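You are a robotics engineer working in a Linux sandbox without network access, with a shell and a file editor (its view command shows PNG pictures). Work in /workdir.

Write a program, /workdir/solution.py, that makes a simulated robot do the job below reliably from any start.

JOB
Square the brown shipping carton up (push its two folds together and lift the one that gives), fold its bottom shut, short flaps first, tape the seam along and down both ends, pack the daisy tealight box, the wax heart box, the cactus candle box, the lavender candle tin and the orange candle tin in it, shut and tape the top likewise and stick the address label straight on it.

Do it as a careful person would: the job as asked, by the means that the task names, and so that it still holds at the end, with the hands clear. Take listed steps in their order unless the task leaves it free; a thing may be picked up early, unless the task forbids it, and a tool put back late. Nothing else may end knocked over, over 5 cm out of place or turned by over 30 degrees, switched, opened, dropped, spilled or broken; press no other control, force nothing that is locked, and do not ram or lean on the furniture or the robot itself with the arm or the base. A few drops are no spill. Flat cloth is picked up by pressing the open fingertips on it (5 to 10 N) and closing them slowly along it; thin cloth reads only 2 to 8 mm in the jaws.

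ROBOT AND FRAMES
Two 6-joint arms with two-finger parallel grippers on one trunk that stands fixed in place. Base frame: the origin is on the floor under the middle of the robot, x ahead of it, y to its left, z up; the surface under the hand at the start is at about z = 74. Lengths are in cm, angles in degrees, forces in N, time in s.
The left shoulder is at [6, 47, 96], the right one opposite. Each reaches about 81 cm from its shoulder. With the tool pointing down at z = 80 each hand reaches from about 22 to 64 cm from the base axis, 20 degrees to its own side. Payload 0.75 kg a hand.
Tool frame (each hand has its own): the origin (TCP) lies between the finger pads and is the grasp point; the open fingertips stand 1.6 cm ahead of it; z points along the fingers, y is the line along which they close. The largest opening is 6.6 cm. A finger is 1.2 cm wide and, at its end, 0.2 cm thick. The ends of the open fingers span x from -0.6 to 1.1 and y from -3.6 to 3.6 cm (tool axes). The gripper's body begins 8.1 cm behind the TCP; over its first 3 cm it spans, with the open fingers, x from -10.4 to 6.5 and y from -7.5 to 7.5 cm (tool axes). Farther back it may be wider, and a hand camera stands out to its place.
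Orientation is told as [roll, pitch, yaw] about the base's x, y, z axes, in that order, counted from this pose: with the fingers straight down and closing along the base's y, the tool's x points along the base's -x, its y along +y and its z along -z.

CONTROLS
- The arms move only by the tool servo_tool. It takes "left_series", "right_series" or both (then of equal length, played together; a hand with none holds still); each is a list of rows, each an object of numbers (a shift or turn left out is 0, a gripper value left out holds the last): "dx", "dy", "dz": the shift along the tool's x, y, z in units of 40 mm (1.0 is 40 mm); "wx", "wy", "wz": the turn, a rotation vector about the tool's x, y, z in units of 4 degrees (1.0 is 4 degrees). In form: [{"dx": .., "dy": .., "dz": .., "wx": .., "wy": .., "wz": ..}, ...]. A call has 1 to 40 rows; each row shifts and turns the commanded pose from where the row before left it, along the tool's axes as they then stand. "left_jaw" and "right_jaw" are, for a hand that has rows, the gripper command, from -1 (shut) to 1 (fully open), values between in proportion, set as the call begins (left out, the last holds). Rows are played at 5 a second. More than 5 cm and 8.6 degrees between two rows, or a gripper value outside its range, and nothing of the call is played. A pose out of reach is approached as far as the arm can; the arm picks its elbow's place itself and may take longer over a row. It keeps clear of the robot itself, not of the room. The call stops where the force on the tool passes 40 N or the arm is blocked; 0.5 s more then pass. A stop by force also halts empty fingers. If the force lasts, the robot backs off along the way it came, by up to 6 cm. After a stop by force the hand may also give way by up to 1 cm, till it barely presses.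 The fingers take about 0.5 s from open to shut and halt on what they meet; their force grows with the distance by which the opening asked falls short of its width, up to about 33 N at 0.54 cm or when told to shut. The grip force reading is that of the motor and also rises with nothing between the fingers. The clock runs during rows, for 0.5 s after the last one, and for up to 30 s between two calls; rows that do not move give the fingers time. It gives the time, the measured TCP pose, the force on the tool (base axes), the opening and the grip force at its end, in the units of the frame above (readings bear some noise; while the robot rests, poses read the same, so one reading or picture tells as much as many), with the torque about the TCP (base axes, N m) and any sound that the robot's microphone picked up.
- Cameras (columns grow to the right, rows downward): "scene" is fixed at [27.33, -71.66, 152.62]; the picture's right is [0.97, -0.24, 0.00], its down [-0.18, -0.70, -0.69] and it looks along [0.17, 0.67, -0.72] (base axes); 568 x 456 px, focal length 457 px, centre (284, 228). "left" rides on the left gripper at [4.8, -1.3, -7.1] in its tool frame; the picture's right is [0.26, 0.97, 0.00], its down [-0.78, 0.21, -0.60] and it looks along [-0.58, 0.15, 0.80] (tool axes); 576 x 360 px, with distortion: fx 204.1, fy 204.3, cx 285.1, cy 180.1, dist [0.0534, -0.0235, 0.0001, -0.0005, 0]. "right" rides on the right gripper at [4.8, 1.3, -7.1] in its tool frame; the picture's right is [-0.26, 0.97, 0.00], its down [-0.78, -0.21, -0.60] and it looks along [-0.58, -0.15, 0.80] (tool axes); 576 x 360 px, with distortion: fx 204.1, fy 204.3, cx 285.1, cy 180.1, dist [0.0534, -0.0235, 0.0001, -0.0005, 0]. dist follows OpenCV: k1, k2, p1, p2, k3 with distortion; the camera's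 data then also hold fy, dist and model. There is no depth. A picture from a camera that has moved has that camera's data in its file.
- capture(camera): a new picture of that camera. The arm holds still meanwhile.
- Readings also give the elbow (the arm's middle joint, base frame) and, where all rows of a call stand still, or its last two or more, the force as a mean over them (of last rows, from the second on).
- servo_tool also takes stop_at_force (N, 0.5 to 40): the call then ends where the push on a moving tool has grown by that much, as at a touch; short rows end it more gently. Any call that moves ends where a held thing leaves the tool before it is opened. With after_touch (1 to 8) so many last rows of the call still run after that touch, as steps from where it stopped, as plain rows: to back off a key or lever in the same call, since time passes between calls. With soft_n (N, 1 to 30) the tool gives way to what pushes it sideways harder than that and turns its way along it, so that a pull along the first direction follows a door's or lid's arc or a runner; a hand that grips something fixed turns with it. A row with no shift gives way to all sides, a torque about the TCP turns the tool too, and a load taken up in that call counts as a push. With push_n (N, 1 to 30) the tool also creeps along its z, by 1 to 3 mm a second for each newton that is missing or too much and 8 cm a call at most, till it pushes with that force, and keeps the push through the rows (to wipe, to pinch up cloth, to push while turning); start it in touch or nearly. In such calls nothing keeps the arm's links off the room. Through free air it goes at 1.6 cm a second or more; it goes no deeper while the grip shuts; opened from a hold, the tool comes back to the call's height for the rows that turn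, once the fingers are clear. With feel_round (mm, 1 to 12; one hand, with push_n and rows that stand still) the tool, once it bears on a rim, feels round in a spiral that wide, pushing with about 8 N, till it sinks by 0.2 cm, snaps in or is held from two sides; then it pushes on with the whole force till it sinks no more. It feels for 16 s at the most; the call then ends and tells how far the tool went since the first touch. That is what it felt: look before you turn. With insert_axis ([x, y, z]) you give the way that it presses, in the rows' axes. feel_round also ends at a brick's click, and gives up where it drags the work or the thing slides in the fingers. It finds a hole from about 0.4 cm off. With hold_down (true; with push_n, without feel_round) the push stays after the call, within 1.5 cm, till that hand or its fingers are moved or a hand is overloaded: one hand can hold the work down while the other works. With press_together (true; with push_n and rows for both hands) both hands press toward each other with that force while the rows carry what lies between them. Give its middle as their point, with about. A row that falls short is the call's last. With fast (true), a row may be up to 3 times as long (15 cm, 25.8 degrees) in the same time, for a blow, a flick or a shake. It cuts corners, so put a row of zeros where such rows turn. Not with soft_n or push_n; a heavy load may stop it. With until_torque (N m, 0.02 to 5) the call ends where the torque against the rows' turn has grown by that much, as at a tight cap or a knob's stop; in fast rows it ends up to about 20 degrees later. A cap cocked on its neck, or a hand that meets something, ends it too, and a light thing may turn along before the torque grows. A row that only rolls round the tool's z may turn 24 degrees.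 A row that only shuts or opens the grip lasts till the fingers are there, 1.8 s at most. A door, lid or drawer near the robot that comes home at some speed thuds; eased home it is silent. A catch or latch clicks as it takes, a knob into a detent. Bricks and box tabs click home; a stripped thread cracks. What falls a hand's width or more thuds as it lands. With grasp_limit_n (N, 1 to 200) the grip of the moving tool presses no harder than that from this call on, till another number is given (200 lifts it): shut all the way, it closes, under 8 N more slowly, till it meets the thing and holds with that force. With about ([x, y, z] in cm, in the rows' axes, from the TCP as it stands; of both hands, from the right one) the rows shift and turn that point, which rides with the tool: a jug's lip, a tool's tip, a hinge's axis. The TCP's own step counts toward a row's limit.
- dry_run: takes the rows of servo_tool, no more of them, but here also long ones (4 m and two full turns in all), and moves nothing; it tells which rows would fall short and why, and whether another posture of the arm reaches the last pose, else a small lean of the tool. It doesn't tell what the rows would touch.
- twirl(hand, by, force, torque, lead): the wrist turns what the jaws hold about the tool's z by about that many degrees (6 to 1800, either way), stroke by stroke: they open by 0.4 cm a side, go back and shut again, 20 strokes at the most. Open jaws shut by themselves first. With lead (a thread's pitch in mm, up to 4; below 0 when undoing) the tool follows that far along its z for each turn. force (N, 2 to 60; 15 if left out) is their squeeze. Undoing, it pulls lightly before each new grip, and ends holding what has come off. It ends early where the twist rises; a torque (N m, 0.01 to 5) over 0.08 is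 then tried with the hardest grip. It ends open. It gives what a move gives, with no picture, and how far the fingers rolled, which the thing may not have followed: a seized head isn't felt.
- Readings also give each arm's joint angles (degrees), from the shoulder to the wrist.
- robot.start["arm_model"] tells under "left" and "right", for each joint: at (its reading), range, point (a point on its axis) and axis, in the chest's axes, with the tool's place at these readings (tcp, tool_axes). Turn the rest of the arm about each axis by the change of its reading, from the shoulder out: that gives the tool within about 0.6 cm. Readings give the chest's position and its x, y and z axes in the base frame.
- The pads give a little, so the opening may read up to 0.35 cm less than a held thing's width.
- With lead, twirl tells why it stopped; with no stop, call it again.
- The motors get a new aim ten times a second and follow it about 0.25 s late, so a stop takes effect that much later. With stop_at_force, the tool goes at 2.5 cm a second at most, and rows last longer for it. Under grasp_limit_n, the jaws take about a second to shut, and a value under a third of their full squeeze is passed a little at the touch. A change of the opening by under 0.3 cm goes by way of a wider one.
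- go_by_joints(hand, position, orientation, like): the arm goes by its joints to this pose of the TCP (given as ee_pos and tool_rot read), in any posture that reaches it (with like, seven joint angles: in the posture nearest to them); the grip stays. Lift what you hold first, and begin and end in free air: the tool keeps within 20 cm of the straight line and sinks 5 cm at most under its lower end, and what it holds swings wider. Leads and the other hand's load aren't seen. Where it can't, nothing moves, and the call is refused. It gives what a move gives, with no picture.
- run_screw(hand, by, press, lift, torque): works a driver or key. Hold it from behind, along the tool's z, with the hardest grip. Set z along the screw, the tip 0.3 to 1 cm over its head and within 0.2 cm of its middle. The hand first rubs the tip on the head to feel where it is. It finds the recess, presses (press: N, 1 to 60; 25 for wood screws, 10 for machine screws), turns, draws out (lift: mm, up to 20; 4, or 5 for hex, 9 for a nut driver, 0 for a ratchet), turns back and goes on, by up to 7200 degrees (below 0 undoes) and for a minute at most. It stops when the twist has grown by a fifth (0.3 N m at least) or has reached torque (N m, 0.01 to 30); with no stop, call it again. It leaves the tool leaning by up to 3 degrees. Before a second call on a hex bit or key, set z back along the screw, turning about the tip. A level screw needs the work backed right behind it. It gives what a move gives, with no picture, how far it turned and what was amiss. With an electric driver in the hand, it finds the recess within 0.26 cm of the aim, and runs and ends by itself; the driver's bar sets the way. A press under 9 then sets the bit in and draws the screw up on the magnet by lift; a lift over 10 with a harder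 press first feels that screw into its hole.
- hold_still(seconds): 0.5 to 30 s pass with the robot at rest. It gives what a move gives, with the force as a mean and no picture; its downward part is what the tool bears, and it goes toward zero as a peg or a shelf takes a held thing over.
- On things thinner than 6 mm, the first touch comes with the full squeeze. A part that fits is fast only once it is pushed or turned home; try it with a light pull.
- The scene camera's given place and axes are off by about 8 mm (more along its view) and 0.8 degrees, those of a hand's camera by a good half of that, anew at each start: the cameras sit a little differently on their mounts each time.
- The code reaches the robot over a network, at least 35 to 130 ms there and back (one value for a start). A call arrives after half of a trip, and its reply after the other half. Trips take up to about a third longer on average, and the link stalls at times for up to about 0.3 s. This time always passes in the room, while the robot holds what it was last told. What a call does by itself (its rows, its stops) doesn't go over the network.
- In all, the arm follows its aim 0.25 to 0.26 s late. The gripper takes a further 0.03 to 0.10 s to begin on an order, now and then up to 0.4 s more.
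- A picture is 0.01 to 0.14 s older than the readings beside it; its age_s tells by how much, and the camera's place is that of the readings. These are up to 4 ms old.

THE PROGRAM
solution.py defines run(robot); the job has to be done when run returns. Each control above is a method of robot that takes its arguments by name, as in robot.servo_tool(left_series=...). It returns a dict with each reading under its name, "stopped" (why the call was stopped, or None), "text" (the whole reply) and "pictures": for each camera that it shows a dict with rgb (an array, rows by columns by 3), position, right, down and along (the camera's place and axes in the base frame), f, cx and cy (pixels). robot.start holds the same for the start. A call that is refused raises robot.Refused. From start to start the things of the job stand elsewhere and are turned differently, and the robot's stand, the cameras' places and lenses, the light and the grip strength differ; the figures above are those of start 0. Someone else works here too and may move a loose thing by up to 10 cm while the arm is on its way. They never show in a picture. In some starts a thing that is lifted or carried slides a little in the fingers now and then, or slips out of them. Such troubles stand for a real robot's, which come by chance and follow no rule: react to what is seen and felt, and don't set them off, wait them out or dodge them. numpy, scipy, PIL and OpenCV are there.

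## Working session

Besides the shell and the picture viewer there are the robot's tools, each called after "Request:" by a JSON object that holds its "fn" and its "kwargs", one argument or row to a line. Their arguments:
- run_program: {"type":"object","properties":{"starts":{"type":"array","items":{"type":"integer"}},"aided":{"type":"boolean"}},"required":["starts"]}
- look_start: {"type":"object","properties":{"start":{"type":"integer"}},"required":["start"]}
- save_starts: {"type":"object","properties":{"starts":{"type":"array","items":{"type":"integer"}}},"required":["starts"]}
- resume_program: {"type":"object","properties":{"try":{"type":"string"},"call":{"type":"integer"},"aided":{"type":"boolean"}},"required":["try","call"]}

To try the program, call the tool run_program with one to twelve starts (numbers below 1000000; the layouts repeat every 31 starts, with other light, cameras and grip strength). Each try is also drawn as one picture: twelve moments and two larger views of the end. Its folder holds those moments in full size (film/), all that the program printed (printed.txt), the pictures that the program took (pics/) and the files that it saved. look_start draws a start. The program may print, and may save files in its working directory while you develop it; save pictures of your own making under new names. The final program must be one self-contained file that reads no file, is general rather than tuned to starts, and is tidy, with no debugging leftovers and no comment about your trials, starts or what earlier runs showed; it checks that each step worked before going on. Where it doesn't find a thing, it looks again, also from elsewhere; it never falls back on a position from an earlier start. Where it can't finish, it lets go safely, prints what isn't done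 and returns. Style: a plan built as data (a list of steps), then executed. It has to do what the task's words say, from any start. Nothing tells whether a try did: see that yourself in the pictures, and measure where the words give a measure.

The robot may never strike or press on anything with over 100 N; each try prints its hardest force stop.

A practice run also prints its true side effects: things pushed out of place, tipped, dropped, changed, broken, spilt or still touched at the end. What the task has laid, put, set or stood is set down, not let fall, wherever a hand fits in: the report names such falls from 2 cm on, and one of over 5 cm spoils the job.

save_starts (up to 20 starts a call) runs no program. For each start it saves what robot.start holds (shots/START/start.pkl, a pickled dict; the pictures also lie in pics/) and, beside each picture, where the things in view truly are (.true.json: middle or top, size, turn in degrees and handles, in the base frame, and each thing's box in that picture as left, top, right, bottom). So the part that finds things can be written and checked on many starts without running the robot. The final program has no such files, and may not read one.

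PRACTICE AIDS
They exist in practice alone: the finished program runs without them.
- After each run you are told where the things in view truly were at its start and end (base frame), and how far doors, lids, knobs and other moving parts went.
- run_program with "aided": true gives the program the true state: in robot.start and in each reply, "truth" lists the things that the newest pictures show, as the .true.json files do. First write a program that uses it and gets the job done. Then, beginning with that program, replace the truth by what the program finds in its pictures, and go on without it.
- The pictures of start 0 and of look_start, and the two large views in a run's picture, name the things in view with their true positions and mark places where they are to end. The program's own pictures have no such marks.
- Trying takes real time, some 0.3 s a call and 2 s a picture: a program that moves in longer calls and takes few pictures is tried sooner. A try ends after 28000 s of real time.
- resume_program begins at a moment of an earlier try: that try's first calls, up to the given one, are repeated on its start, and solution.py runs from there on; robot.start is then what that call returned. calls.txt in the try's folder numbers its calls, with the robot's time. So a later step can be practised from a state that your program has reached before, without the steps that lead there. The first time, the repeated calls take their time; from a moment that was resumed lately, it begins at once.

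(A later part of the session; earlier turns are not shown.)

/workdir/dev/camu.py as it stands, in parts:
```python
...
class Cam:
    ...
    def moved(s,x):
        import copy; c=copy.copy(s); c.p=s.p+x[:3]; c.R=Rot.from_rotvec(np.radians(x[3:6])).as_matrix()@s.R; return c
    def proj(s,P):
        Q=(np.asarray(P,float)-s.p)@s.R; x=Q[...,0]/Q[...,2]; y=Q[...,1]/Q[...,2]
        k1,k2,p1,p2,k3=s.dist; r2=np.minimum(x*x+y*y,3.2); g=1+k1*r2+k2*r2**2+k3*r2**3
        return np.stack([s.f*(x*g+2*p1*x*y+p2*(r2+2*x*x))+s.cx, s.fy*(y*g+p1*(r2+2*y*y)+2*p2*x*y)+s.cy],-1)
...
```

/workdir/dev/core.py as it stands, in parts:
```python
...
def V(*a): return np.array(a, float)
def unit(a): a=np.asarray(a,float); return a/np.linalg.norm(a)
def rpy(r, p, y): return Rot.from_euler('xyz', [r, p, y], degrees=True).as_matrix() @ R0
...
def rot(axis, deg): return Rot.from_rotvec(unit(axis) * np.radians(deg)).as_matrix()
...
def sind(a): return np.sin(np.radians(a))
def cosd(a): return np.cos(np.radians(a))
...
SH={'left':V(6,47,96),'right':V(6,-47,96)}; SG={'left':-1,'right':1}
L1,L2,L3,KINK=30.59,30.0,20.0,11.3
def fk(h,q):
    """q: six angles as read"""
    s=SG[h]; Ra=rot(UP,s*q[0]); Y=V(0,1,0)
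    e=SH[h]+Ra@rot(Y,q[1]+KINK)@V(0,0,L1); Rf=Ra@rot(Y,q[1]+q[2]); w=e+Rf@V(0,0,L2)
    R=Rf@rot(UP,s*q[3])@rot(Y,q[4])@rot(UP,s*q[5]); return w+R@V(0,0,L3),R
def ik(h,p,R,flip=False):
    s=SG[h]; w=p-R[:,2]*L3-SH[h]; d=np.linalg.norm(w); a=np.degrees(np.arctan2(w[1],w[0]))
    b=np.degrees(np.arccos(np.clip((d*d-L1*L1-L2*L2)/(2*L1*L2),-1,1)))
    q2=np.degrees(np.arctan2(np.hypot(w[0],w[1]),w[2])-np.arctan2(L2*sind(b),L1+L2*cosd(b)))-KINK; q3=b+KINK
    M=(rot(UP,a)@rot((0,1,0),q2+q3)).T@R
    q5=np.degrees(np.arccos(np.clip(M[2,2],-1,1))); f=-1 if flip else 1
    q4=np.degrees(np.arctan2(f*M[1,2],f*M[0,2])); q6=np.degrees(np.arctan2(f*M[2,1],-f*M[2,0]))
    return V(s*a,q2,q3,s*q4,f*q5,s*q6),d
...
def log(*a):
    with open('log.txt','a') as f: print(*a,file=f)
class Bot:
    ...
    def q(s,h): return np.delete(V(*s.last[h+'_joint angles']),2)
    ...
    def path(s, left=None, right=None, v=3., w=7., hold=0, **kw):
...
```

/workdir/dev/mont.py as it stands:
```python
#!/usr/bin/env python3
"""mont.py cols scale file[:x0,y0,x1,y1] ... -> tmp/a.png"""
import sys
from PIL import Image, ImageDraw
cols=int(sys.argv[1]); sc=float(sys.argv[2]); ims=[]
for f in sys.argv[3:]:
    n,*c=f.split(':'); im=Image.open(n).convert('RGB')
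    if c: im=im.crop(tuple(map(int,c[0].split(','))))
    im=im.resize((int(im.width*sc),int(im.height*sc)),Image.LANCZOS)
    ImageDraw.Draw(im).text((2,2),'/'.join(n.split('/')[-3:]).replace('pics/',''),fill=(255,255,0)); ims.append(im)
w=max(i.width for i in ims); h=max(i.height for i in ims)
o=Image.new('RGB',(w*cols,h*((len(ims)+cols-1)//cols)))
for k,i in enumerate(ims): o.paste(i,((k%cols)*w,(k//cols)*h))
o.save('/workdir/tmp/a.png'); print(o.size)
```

View /workdir/tmp/a.png

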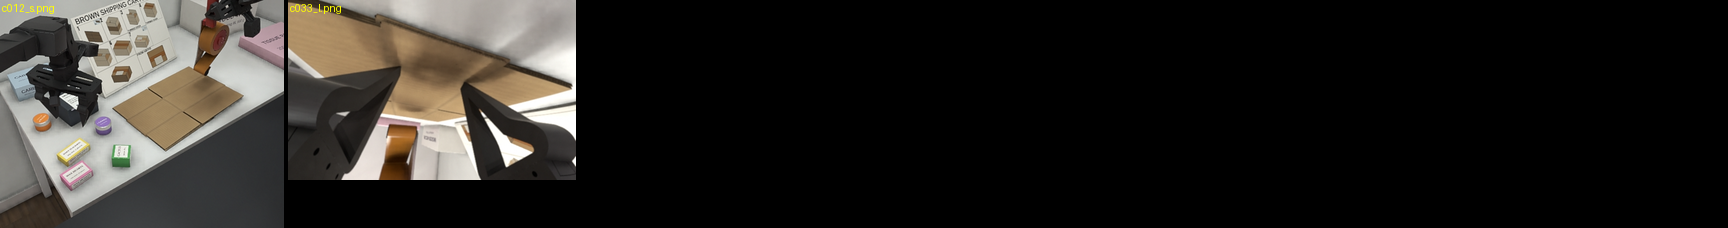

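Request:
{"fn": "run_program", "kwargs": {
  "starts": [11,25],
  "aided": true
}}

```text
start 11: the program ran to its end; ended at 173 s after 172 calls; force stops 0; side effects: none; picture: runs/011_start11/film.png
truly, at the start (base frame, cm): brown shipping carton middle [41.7, -11.5, 74.2], turned -84.0 degrees; daisy tealight box middle [42.2, 21.9, 75.2], turned -75.0 degrees; brown shipping carton inside top [37.3, -11.9, 82.8], turned -84.0 degrees; wax heart box middle [33.7, 25.1, 75.3], turned -82.0 degrees; cactus candle box middle [31.8, 11.5, 76.0], turned -38.0 degrees; lavender candle tin middle [46.2, 9.4, 75.9], turned -85.0 degrees; orange candle tin middle [59.5, 24.9, 75.9], turned 122.0 degrees; address label middle [57.1, 12.1, 81.5], turned -80.0 degrees; brown shipping carton left bottom flap middle [32.4, -8.9, 74.9], turned to 0.0 degrees (shut 90.0, open 0.0); brown shipping carton front bottom flap middle [32.4, -12.4, 74.2], turned to 0.0 degrees (shut 90.0, open 0.0); brown shipping carton left wall middle [41.4, -8.0, 74.9], turned to 2.0 degrees (shut 90.0, open 0.0); brown shipping carton back bottom flap middle [34.0, -29.3, 75.2], turned to 0.0 degrees (shut 90.0, open 0.0); brown shipping carton left top flap middle [50.3, -7.1, 74.9], turned to 0.0 degrees (shut 90.0, open 0.0); label feeder middle [59.7, 12.6, 77.7], turned -80.0 degrees; brown shipping carton front top flap middle [51.1, -10.6, 74.2], turned to 0.0 degrees (shut 90.0, open 0.0); brown shipping carton back wall middle [43.4, -28.4, 75.2], turned to 178.0 degrees (shut 90.0, open 0.0)
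truly, at the end (base frame, cm): brown shipping carton middle [41.7, -11.5, 74.2], turned -84.0 degrees; daisy tealight box middle [42.2, 21.9, 75.2], turned -75.0 degrees; brown shipping carton inside top [37.3, -11.9, 82.8], turned -84.0 degrees; wax heart box middle [33.7, 25.1, 75.3], turned -82.0 degrees; cactus candle box middle [31.8, 11.5, 76.0], turned -38.0 degrees; lavender candle tin middle [46.2, 9.4, 75.9], turned -85.0 degrees; orange candle tin middle [59.5, 24.9, 75.9], turned 122.0 degrees; address label middle [57.1, 12.1, 81.5], turned -80.0 degrees; red tape gun middle [47.4, -53.3, 76.9], turned 18.0 degrees; brown shipping carton right top flap middle [52.7, -31.0, 74.5], turned to -0.0 degrees (shut 90.0, open 0.0); brown shipping carton back wall middle [43.4, -28.4, 75.2], turned to 178.0 degrees (shut 90.0, open 0.0); brown shipping carton back bottom flap middle [34.0, -29.3, 75.2], turned to 0.0 degrees (shut 90.0, open 0.0)
truly, parts that move: brown shipping carton left bottom flap turns from 90 (shut) to 0 (open) degrees: 0 at the start, 0 to 0 on the way, 0 at the end; brown shipping carton front bottom flap turns from 90 (shut) to 0 (open) degrees: 0 at the start, 0 to 0 on the way, 0 at the end; brown shipping carton left wall turns from 90 (shut) to 0 (open) degrees: 2 at the start, 2 to 2 on the way, 2 at the end; brown shipping carton back bottom flap turns from 90 (shut) to 0 (open) degrees: 0 at the start, 0 to 0 on the way, 0 at the end; brown shipping carton left top flap turns from 90 (shut) to 0 (open) degrees: 0 at the start, 0 to 0 on the way, 0 at the end; brown shipping carton front top flap turns from 90 (shut) to 0 (open) degrees: 0 at the start, 0 to 0 on the way, 0 at the end; brown shipping carton back wall turns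 from 90 (shut) to 0 (open) degrees: 178 at the start, 178 to 178 on the way, 178 at the end; brown shipping carton back top flap turns from 90 (shut) to 0 (open) degrees: 0 at the start, 0 to 0 on the way, 0 at the end

start 25: the program ran to its end; ended at 182 s after 173 calls; force stops 0; side effects: none; picture: runs/011_start25/film.png
truly, at the start (base frame, cm): brown shipping carton middle [39.3, -13.8, 74.2], turned -90.0 degrees; daisy tealight box middle [44.6, 23.4, 75.2], turned -91.0 degrees; brown shipping carton inside top [34.8, -13.8, 82.8], turned -90.0 degrees; wax heart box middle [36.4, 25.7, 75.3], turned 75.0 degrees; cactus candle box middle [32.4, 14.3, 76.0], turned -109.0 degrees; lavender candle tin middle [43.3, 10.6, 75.9], turned 161.0 degrees; orange candle tin middle [57.3, 26.3, 75.9], turned 52.0 degrees; address label middle [57.0, 12.8, 81.5], turned -96.0 degrees; brown shipping carton left bottom flap middle [30.3, -10.2, 74.9], turned to 0.0 degrees (shut 90.0, open 0.0); brown shipping carton left wall middle [39.3, -10.3, 74.9], turned to 2.0 degrees (shut 90.0, open 0.0); brown shipping carton front bottom flap middle [29.9, -13.8, 74.2], turned to 0.0 degrees (shut 90.0, open 0.0); brown shipping carton left top flap middle [48.3, -10.3, 74.9], turned to 0.0 degrees (shut 90.0, open 0.0); label feeder middle [59.6, 12.6, 77.7], turned -96.0 degrees; brown shipping carton front top flap middle [48.7, -13.8, 74.2], turned to 0.0 degrees (shut 90.0, open 0.0); brown shipping carton back bottom flap middle [29.9, -30.7, 75.2], turned to 0.0 degrees (shut 90.0, open 0.0); brown shipping carton back wall middle [39.3, -30.8, 75.2], turned to 178.0 degrees (shut 90.0, open 0.0)
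truly, at the end (base frame, cm): brown shipping carton middle [39.3, -13.8, 74.2], turned -90.0 degrees; daisy tealight box middle [44.6, 23.4, 75.2], turned -91.0 degrees; brown shipping carton inside top [34.8, -13.8, 82.8], turned -90.0 degrees; wax heart box middle [36.4, 25.7, 75.3], turned 75.0 degrees; cactus candle box middle [32.4, 14.3, 76.0], turned -109.0 degrees; lavender candle tin middle [43.3, 10.6, 75.9], turned 161.0 degrees; orange candle tin middle [57.3, 26.3, 75.9], turned 52.0 degrees; address label middle [57.0, 12.8, 81.5], turned -96.0 degrees; red tape gun middle [52.9, -52.2, 76.9], turned -9.0 degrees; brown shipping carton right top flap middle [48.3, -34.3, 74.5], turned to -0.0 degrees (shut 90.0, open 0.0); brown shipping carton right wall middle [39.3, -34.3, 74.5], turned to 2.0 degrees (shut 90.0, open 0.0); brown shipping carton back top flap middle [48.7, -30.8, 75.2], turned to 0.0 degrees (shut 90.0, open 0.0); tissue paper box middle [44.8, -86.0, 76.5], turned -92.0 degrees; brown shipping carton back wall middle [39.3, -30.8, 75.2], turned to 178.0 degrees (shut 90.0, open 0.0); brown shipping carton right bottom flap middle [30.3, -34.3, 74.5], turned to -0.0 degrees (shut 90.0, open 0.0); brown shipping carton back bottom flap middle [29.9, -30.7, 75.2], turned to 0.0 degrees (shut 90.0, open 0.0)
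truly, parts that move: brown shipping carton left bottom flap turns from 90 (shut) to 0 (open) degrees: 0 at the start, 0 to 0 on the way, 0 at the end; brown shipping carton left wall turns from 90 (shut) to 0 (open) degrees: 2 at the start, 2 to 2 on the way, 2 at the end; brown shipping carton front bottom flap turns from 90 (shut) to 0 (open) degrees: 0 at the start, 0 to 0 on the way, 0 at the end; brown shipping carton left top flap turns from 90 (shut) to 0 (open) degrees: 0 at the start, 0 to 0 on the way, 0 at the end; brown shipping carton front top flap turns from 90 (shut) to 0 (open) degrees: 0 at the start, 0 to 0 on the way, 0 at the end; brown shipping carton back bottom flap turns from 90 (shut) to 0 (open) degrees: 0 at the start, 0 to 0 on the way, 0 at the end; brown shipping carton back wall turns from 90 (shut) to 0 (open) degrees: 178 at the start, 178 to 178 on the way, 178 at the end; brown shipping carton right top flap turns from 90 (shut) to 0 (open) degrees: -0 at the start, -0 to -0 on the way, -0 at the end
```

```bash
cd /workdir; ls runs; cat runs/01*/log.txt; ls -l --time-style=full-iso runs/01*/c002*.png runs/01*/printed.txt
```

```text
002_start1
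004_start23
005_start23
006_start11
007_start11
008_start11
009_start11
011_start11
011_start25
  TEXT 160 ["right hand out of reach, approached as far as the arm can: row 38 (row 38: the arm would meet the robot's body; short by 0.2 cm and 4.0 degrees)"]
  TEXT 161 ["right hand out of reach, approached as far as the arm can: row 1 (row 1: the arm would meet the robot's body; short by 0.4 cm and 8.0 degrees)"]
  TEXT 167 ["right hand out of reach, approached as far as the arm can: row 4 (row 4: the arm would meet the robot's body; short by 2.1 cm and 7.0 degrees)"]
  TEXT 169 ["right hand out of reach, approached as far as the arm can: row 1 (row 1: the arm would meet the robot's body; short by 1.9 cm and 8.0 degrees)"]
-rw-r--r-- 1 agent agent 355043 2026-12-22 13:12:28.973873107 +0000 runs/011_start11/c002_s.png
-rw-r--r-- 1 agent agent      0 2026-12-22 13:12:26.283636138 +0000 runs/011_start11/printed.txt
-rw-r--r-- 1 agent agent 354303 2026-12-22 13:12:28.677873120 +0000 runs/011_start25/c002_s.png
-rw-r--r-- 1 agent agent      0 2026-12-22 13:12:25.602137142 +0000 runs/011_start25/printed.txt
```

```bash
cd /workdir
cat > tmp/t4.py <<'E'
import sys; sys.path.insert(0,'dev'); sys.path.insert(0,'tmp')
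from camu import *; from t2 import grid
f='runs/011_start25/c002_s'
c=Cam(json.load(open(f+'.json'))); im=cv2.imread(f+'.png')
cv2.imwrite('tmp/b.png',im)
E
python3 tmp/t4.py; cd runs/011_start25; /workdir/dev/mont.py 4 .8 $(ls c*.png | awk 'NR%7==1' | head -12)
```

```text
(1840, 1092)
```

View /workdir/tmp/a.png

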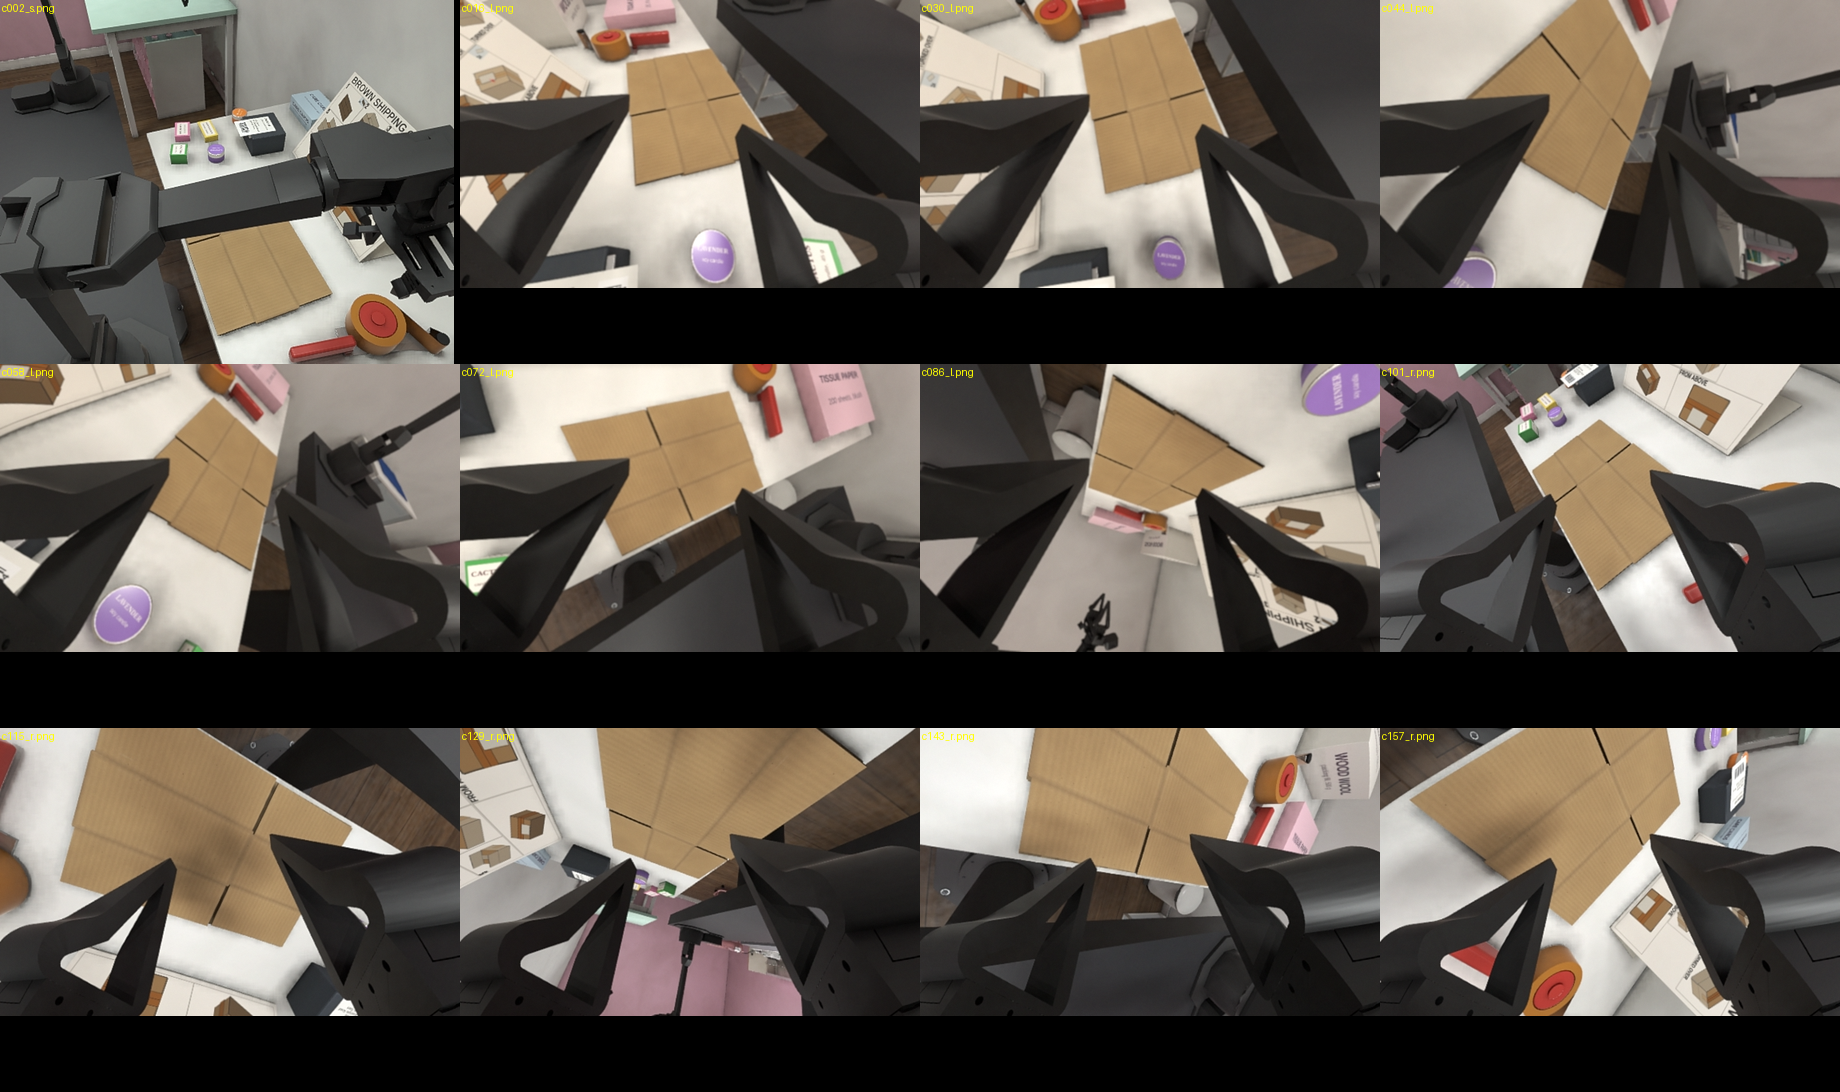

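```bash
cd /workdir; cat > dev/cal1.py <<'E'
import sys; sys.path.insert(0,'/workdir/dev')
from camu import *; from core import *
import glob,pickle
from scipy.ndimage import map_coordinates, gaussian_filter
def recs(d):
    out={}; f=open(d+'/rec.pkl','rb'); last={}
    try:
        while 1:
            n,c,r=pickle.load(f); last={**last,**r}; out[n]=(c,last)
    except EOFError: return out
G0=V(13.6,13.2,-28.8,-29.1,11.5,11.9,-5.2,-4.5)
def flat_edges(g):
    z=lambda u:1.37-max(0,u+5)*.035
    E=[]
    for s in(-1,1):
        E+=[((-28,s*g[0]),(-6,s*g[0]),(0,-s)),((-4,s*g[1]),(11,s*g[1]),(0,-s)),((g[2],s*6),(g[2],s*13),(1,0)),((g[4],s*6),(g[4],s*12.6),(-1,0))]
    E+=[((g[3],-4),(g[3],4),(1,0)),((g[5],-4),(g[5],4),(-1,0))]
    P=[];T=[];N=[];I=[]
    for k,(a,b,n) in enumerate(E):
        a,b=V(*a,z(a[0])),V(*b,z(b[0])); m=int(round(np.linalg.norm(b-a)))+1
        P+=list(np.linspace(a,b,m)); T+=[unit(b-a)]*m; N+=[V(*n,0)]*m; I+=[k]*m
    return np.array(P),np.array(T),np.array(N),np.array(I)
def search(cam,M,dark,P,T,N,w):
    uv=cam.proj(P); t=cam.proj(P+.1*T)-uv; n=np.c_[t[:,1],-t[:,0]]; n/=np.linalg.norm(n,axis=1)[:,None]
    n*=-np.sign(((cam.proj(P+.1*N)-uv)*n).sum(1))[:,None]
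    s=np.arange(-w-3,w+3.1,.5); X=uv[:,None]+s[None,:,None]*n[:,None]-.5
    pr=map_coordinates(M,[X[...,1],X[...,0]],order=1,cval=np.nan)
    g=np.nan_to_num(pr[:,:-4]+pr[:,1:-3]-pr[:,3:-1]-pr[:,4:])/2; g=g[:,4:-4]; s=s[6:-6]
    k=np.clip(g.argmax(1),1,len(s)-2); i=np.arange(len(k)); a,b,c=g[i,k-1],g[i,k],g[i,k+1]
    o=s[k]+.5*np.clip((a-c)/(2*(a-2*b+c)-1e-9),-1,1); hit=uv+o[:,None]*n
    ok=(b>18)&(map_coordinates(dark,[hit[:,1],hit[:,0]],order=0,cval=1)==0)&(((P-cam.p)@cam.R[:,2])>3)
    return hit,n,ok
def maps(im):
    f=im.astype(np.float32); M=f[...,2]-f[...,0]
    d=((f.max(2)<75)&(M<14)).astype(np.uint8); d=cv2.morphologyEx(d,cv2.MORPH_OPEN,np.ones((7,7))); d[:2]=1;d[-2:]=1;d[:,:2]=1;d[:,-2:]=1
    return gaussian_filter(M,.6),cv2.dilate(d,np.ones((11,11)))
if __name__=='__main__':
  out={}
  for d in sys.argv[1:]:
    R=recs(d); T={t['name']:t for n in R for t in R[n][1]['truth']}
    c=V(*T['brown shipping carton']['centre'][:2],74); yaw=T['brown shipping carton']['yaw']
    u=-V(cosd(yaw),sind(yaw),0); F=np.c_[u,np.cross(u,UP),UP]; views=[]
    for f in sorted(glob.glob(d+'/c*_[lr].png')):
        n=int(f[-9:-6]); h={'l':'left','r':'right'}[f[-5]]; cam=Cam(json.load(open(f[:-3]+'json'))); M,dk=maps(cv2.imread(f))
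        P,Tn,N,I=flat_edges(G0); P=P@F.T+c; x=np.zeros(6)
        for w in(30,20,10,5,3):
            hit,nn,ok=search(cam.moved(x),M,dk,P,Tn@F.T,N@F.T,w)
            o=least_squares(lambda x:np.r_[((cam.moved(x).proj(P[ok])-hit[ok])*nn[ok]).sum(1),x[:3]*w/10,x[3:]*w/40],x,loss='soft_l1',f_scale=w/6); x=o.x
        views.append(dict(n=n,h=h,cam=cam,x=x,hit=hit,nn=nn,ok=ok,F=F,c=c,rec=R[n],rms=np.sqrt(np.mean(o.fun[:-6]**2))))
    out[d]=views
    print(d,np.percentile([v['rms'] for v in views],[10,50,90,100]),np.percentile([v['ok'].sum() for v in views],[0,10,50]))
  g=G0.copy(); A=[v for vs in out.values() for v in vs if v['rms']<1.5]
  res=lambda v,x,P:((v['cam'].moved(x).proj(P[v['ok']]@v['F'].T+v['c'])-v['hit'][v['ok']])*v['nn'][v['ok']]).sum(1)
  for it in range(5):
    def f(g):
        P=flat_edges(g)[0]; return np.r_[np.concatenate([res(v,v['x'],P) for v in A]),(g-G0)*3]
    o=least_squares(f,g,loss='soft_l1',f_scale=.4); g=o.x; P=flat_edges(g)[0]
    for v in A: v['x']=least_squares(lambda x:np.r_[res(v,x,P),x[:3]*.2,x[3:]*.05],v['x'],loss='soft_l1',f_scale=.4).x
  print(g,np.median(np.abs(o.fun)))
  I=flat_edges(g)[3]; r=o.fun[:-8]; II=np.concatenate([I[v['ok']] for v in A]); print([round(np.median(np.abs(r[II==k])),2) for k in range(10)])
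  pickle.dump((out,g),open('/workdir/tmp/cal.pkl','wb'))
  for v in A[:42:2]: print(v['n'],v['x'],np.delete(v['rec'][1][v['h']+'_joint angles'],2),v['ok'].sum())
E
python3 dev/cal1.py runs/011_start11 runs/011_start25
```

```text
runs/011_start11 [0.1  0.2  0.42 1.21] [49.  62.3 92.5]
runs/011_start25 [0.12 0.22 0.38 1.45] [44. 61. 83.]
[ 13.6   13.26 -28.76 -29.1   11.49  11.87  -5.2   -4.5 ] 0.1132425455133782
[np.float64(0.1), np.float64(0.17), np.float64(0.1), np.float64(0.12), np.float64(0.07), np.float64(0.16), np.float64(0.1), np.float64(0.1), np.float64(0.13), np.float64(0.19)]
4 [-0.98 -0.57  0.41 -0.38 -0.06  2.38] [46.1 22.6 78.1 37.5 59.1 26. ] 103
8 [-0.85 -0.6   0.6   0.85  0.64  2.69] [34.8 42.1 55.8 56.1 76.7 33.8] 104
12 [-0.62 -0.55  0.56  1.28  1.24  2.5 ] [23.3 49.3 56.8 69.7 79.6 50.3] 116
16 [-1.02 -0.54  0.59  1.82  0.75  2.19] [29.3 49.  60.3 65.1 79.6 10.1] 103
20 [-1.17 -0.37  0.58  1.82  0.13  2.5 ] [ 32.5  40.   70.8  49.6  72.4 -25.8] 90
24 [-1.11 -0.12  0.33 -0.65 -1.12  2.99] [ 54.9  44.6  43.7   7.   78.  -33.4] 79
28 [-0.75 -0.12  0.55 -2.7  -0.59  1.12] [ 65.7  12.5  97.2 -35.5  39.3 -65.5] 105
32 [-0.78 -0.06  0.44 -2.67 -0.35  1.12] [ 65.2  20.1  92.4 -31.5  27.9 -72.1] 86
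36 [-0.91  0.2   0.35 -2.78 -1.15  1.53] [ 70.6  47.3  45.9 -30.1  66.8 -48.1] 72
40 [-0.47  0.03  0.95 -3.16 -0.88  1.28] [  67.2   34.3   67.5  -29.8   47.3 -107.1] 98
44 [-0.4   0.09  0.89 -2.96 -0.55  1.65] [  61.8   36.    67.3  -17.9   35.8 -118.4] 100
48 [-0.91 -0.95  1.41 -3.24 -0.09  0.37] [  75.1   47.8   57.9  -43.5   43.9 -155.4] 62
52 [-0.3   0.26  0.65 -1.56 -0.81  2.89] [  51.6   37.2   71.4   21.5   31.8 -146.1] 82
56 [-0.32  0.29  0.69 -1.65 -0.9   3.13] [  49.9   44.1   46.8   13.    53.3 -137.2] 85
60 [ 10.11   6.07 -10.28  -4.76  30.41   5.79] [ 41.   19.5  90.7  25.3  48.9 -88.9] 49
64 [-0.64 -0.63  0.76 -1.32  0.26  2.51] [55.  33.2 53.  24.1 68.6 63.8] 105
68 [-0.01  0.04  0.78 -0.95  0.21  2.86] [ 43.   16.8  92.1  56.7  33.5 118.6] 110
72 [ 0.17 -0.02  0.28  0.75  0.87  2.83] [ 34.2  43.8  70.3  73.8  53.3 115.3] 93
76 [-0.2   0.41  0.21  0.24  0.07  3.35] [ 32.1  25.1  94.9  65.1  37.6 153.6] 109
80 [ 0.14 -0.15  0.56  0.44 -0.03  3.31] [ 38.   58.8  41.4  54.5  63.2 139.8] 73
84 [-0.56 -0.95  1.4  -2.67 -0.25  1.85] [ 64.5  51.8  43.5  -3.9  48.2 141. ] 68
```

```bash
cd /workdir; cat > dev/cal2.py <<'E'
from cal1 import *
out,g=pickle.load(open('/workdir/tmp/cal.pkl','rb')); P=flat_edges(g)[0]
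def chain(h,q):
    s=SG[h]; Y=V(0,1,0); Ra=rot(UP,s*q[0]); e=SH[h]+Ra@rot(Y,q[1]+KINK)@V(0,0,L1); Rf=Ra@rot(Y,q[1]+q[2]); w=e+Rf@V(0,0,L2)
    R4=Rf@rot(UP,s*q[3]); R=R4@rot(Y,q[4])@rot(UP,s*q[5])
    return [SH[h],SH[h],e,w,w,w],[s*UP,Ra@Y,Ra@Y,s*Rf[:,2],R4@Y,s*R[:,2]],R
def grav(h,q):
    pts,ax,R=chain(h,q); m=[(1,.8,SH[h]+.68*(pts[2]-SH[h])),(2,.75,(pts[2]+pts[3])/2*.8+.2*pts[3]),(5,.7,pts[3]+R@V(-1.5,0,10.5))]
    return V(*[sum(np.cross(c-pts[j],-UP*k*9.81)@ax[j]/100 for i,k,c in m if i>=j) for j in range(6)])
if __name__=='__main__':
 for d,vs in out.items():
  for h in HANDS:
    A=[v for v in vs if v['h']==h and v['rms']<.6 and np.abs(v['x'][:3]).max()<3]
    for v in A:
        r=v['rec'][1]; p,R=V(*r[h+'_ee_pos']),rpy(*r[h+'_tool_rot']); v['q']=np.delete(r[h+'_joint angles'],2)
        v['ct']=R.T@(v['cam'].p-p),R.T@v['cam'].R; v['g']=grav(h,v['q']); v['e']=ik(h,*v['rec'][0][h])[0]-v['q']
    ct=np.mean([v['ct'][0] for v in A],0); Rt=Rot.from_matrix([v['ct'][1] for v in A]).mean().as_matrix()
    print(d,h,len(A),'ct',ct,np.std([v['ct'][0] for v in A],0))
    def model(v,x,feats):
        dq=x[:6]+sum(x[15+6*k:21+6*k]*f(v) for k,f in enumerate(feats))
        p,R=fk(h,v['q']+dq); c=v['cam'].moved(np.zeros(6)); c.p=p+R@(ct+x[6:9]); c.R=R@Rot.from_rotvec(np.radians(x[9:12])).as_matrix()@Rt
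        return ((c.proj(P[v['ok']]@(rot(UP,x[14])@v['F']).T+v['c']+V(x[12],x[13],0))-v['hit'][v['ok']])*v['nn'][v['ok']]).sum(1)
    FE=dict(g=lambda v:v['g'],sg=lambda v:np.tanh(v['g']/.02),e=lambda v:np.tanh(v['e']/.2),s=lambda v:sind(v['q']),c=lambda v:cosd(v['q']),l=lambda v:v['q']/90)
    for names in ([],['g'],['sg'],['e'],['s','c'],['l'],['g','sg'],['g','sg','e']):
        feats=[FE[n] for n in names]
        o=least_squares(lambda x:np.r_[np.concatenate([model(v,x,feats) for v in A]),x*.5,x[12:15]*30],np.zeros(15+6*len(feats)),loss='soft_l1')
        print('  ',names,round(np.mean(np.abs(o.fun)),2),o.x[:6],o.x[6:12] if len(names)!=1 else '',o.x[15:])
E
cd dev; python3 cal2.py
```

```text
runs/011_start11 left 40 ct [ 4.77 -1.26 -7.1 ] [0.07 0.07 0.04]
   [] 0.37 [ 0.62 -0.06 -0.24 -1.15 -1.75  1.59] [ 0.48 -0.44 -0.45  0.18  0.61 -1.54] []
   ['g'] 0.36 [ 0.69 -0.37 -0.46 -1.15 -1.79  1.57]  [-0.    0.02  0.11 -0.01 -0.09  0.54]
   ['sg'] 0.36 [ 0.63 -0.06 -0.1  -1.13 -1.73  1.59]  [ 0.   -0.06 -0.1   0.04  0.    0.04]
   ['e'] 0.34 [ 0.68 -0.07 -0.21 -1.17 -1.72  1.56]  [0.01 0.02 0.03 0.06 0.06 0.04]
   ['s', 'c'] 0.35 [ 0.69  0.49 -0.51 -1.09 -1.76  1.59] [ 0.5  -0.43 -0.56  0.2   0.64 -1.54] [-0.16 -0.5   0.27 -0.01 -0.24 -0.02  0.22 -0.3   0.42 -0.05  0.01  0.01]
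   ['l'] 0.36 [ 0.94  0.14  0.08 -1.14 -1.82  1.59]  [-0.41 -0.27 -0.35  0.07 -0.15 -0.02]
   ['g', 'sg'] 0.36 [ 0.7  -0.19 -0.09 -1.16 -1.77  1.57] [ 0.46 -0.43 -0.46  0.18  0.64 -1.52] [-0.    0.03  0.03 -0.13 -0.02 -0.32 -0.   -0.19 -0.09  0.06  0.    0.06]
   ['g', 'sg', 'e'] 0.33 [ 0.78 -0.24 -0.12 -1.19 -1.75  1.56] [ 0.47 -0.45 -0.5   0.15  0.63 -1.51] [ 0.    0.03  0.07 -0.07 -0.02 -1.72 -0.   -0.24 -0.12  0.03 -0.01  0.14  0.02  0.01  0.03  0.08  0.06  0.04]
runs/011_start11 right 40 ct [ 4.79  1.28 -7.09] [0.04 0.04 0.05]
   [] 0.49 [-0.4   0.11 -0.55  2.58 -2.61  1.41] [ 0.19  0.22 -0.58 -0.12 -0.1   1.38] []
   ['g'] 0.43 [-0.38 -0.01 -0.16  2.63 -2.67  1.41]  [ 0.    0.03 -0.09 -0.04 -0.22  0.03]
   ['sg'] 0.46 [-0.44  0.14 -0.29  2.6  -2.63  1.4 ]  [-0.    0.14 -0.29 -0.03 -0.07 -0.  ]
   ['e'] 0.43 [-0.41  0.13 -0.49  2.59 -2.61  1.37]  [-0.03  0.07  0.03  0.02  0.04  0.14]
   ['s', 'c'] 0.42 [-0.45 -1.24  0.22  2.75 -2.66  1.4 ] [ 0.21  0.24 -0.6  -0.09 -0.11  1.38] [ 0.18  0.75 -0.48 -0.11  0.05  0.07 -0.04  1.01 -0.08 -0.19 -0.05 -0.01]
   ['l'] 0.45 [-0.48 -0.18 -0.29  2.59 -2.77  1.39]  [ 0.25  0.65  0.11 -0.1   0.16  0.06]
   ['g', 'sg'] 0.43 [-0.39 -0.01 -0.09  2.63 -2.68  1.41] [ 0.24  0.24 -0.68 -0.07 -0.15  1.38] [ 0.    0.03 -0.08  0.06 -0.24 -0.04 -0.   -0.01 -0.09 -0.03 -0.    0.01]
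   ['g', 'sg', 'e'] 0.4 [-0.49  0.08 -0.17  2.63 -2.66  1.35] [ 0.22  0.24 -0.71 -0.03 -0.12  1.32] [-0.    0.01 -0.04  0.06 -0.24 -1.32  0.    0.08 -0.17 -0.05 -0.02  0.12  0.01  0.05  0.04  0.04  0.06  0.1 ]
runs/011_start25 left 39 ct [ 4.79 -1.28 -7.  ] [0.05 0.06 0.03]
   [] 0.43 [ 1.31 -0.33  0.32 -2.83 -2.03  1.35] [-0.21  0.19  0.31  0.41 -0.44 -1.36] []
   ['g'] 0.41 [ 1.38 -0.77  0.4  -2.71 -2.08  1.34]  [0.   0.01 0.09 0.45 0.   0.55]
   ['sg'] 0.43 [ 1.36 -0.18  0.18 -2.79 -2.02  1.34]  [-0.   -0.18  0.18  0.06 -0.01  0.06]
   ['e'] 0.39 [ 1.34 -0.24  0.25 -2.84 -2.03  1.33]  [-0.01  0.02  0.02  0.09  0.03  0.06]
   ['s', 'c'] 0.4 [ 0.75  0.17  0.61 -2.58 -2.01  1.31] [-0.26  0.21  0.33  0.43 -0.4  -1.33] [ 0.55 -0.37  0.02 -0.3   0.1   0.01  0.42 -0.7  -0.   -0.15 -0.11  0.11]
   ['l'] 0.42 [ 1.21 -0.73  0.63 -2.81 -2.07  1.32]  [ 0.38  0.16  0.04 -0.14  0.21 -0.03]
   ['g', 'sg'] 0.41 [ 1.44 -0.36  0.16 -2.72 -2.08  1.33] [-0.25  0.2   0.36  0.44 -0.36 -1.35] [-0.    0.01  0.12  0.46  0.13 -1.92 -0.   -0.36  0.16 -0.01 -0.04  0.16]
   ['g', 'sg', 'e'] 0.36 [ 1.44 -0.38  0.21 -2.75 -2.09  1.34] [-0.23  0.18  0.34  0.42 -0.37 -1.36] [-0.    0.02  0.07  0.39  0.12 -1.7   0.   -0.38  0.21 -0.01 -0.01  0.13 -0.01  0.02  0.03  0.09  0.03  0.07]
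runs/011_start25 right 42 ct [ 4.81  1.27 -7.09] [0.04 0.03 0.04]
   [] 0.43 [-1.26 -0.2  -0.26  4.55  0.62 -1.25] [ 0.7   0.55 -0.61  0.06 -0.04 -1.3 ] []
   ['g'] 0.41 [-1.37 -0.33 -0.13  4.57  0.55 -1.31]  [ 0.    0.03 -0.01 -0.02 -0.2  -0.73]
   ['sg'] 0.41 [-1.29 -0.06 -0.13  4.56  0.56 -1.27]  [ 0.   -0.06 -0.13 -0.04 -0.07 -0.03]
   ['e'] 0.41 [-1.29 -0.21 -0.25  4.58  0.64 -1.26]  [0.02 0.04 0.06 0.03 0.05 0.03]
   ['s', 'c'] 0.39 [-1.7  -0.26 -0.42  4.55  0.51 -1.36] [ 0.69  0.51 -0.7   0.07  0.02 -1.41] [ 0.03  0.13  0.09 -0.02  0.16  0.07  0.38  0.21 -0.07  0.05 -0.11  0.11]
   ['l'] 0.41 [-1.29 -0.09 -0.11  4.58  0.45 -1.33]  [-0.21  0.12 -0.08  0.05  0.11 -0.03]
   ['g', 'sg'] 0.4 [-1.38 -0.15 -0.07  4.58  0.53 -1.3 ] [ 0.71  0.52 -0.67  0.05 -0.03 -1.34] [ 0.    0.02 -0.    0.13 -0.04 -0.99 -0.   -0.15 -0.07 -0.06 -0.05  0.02]
   ['g', 'sg', 'e'] 0.38 [-1.4  -0.16 -0.    4.61  0.54 -1.3 ] [ 0.71  0.53 -0.69  0.07 -0.02 -1.35] [ 0.    0.03 -0.05  0.09 -0.08 -2.33  0.   -0.16 -0.   -0.08 -0.04  0.05  0.01  0.01  0.06  0.05  0.06 -0.06]
```

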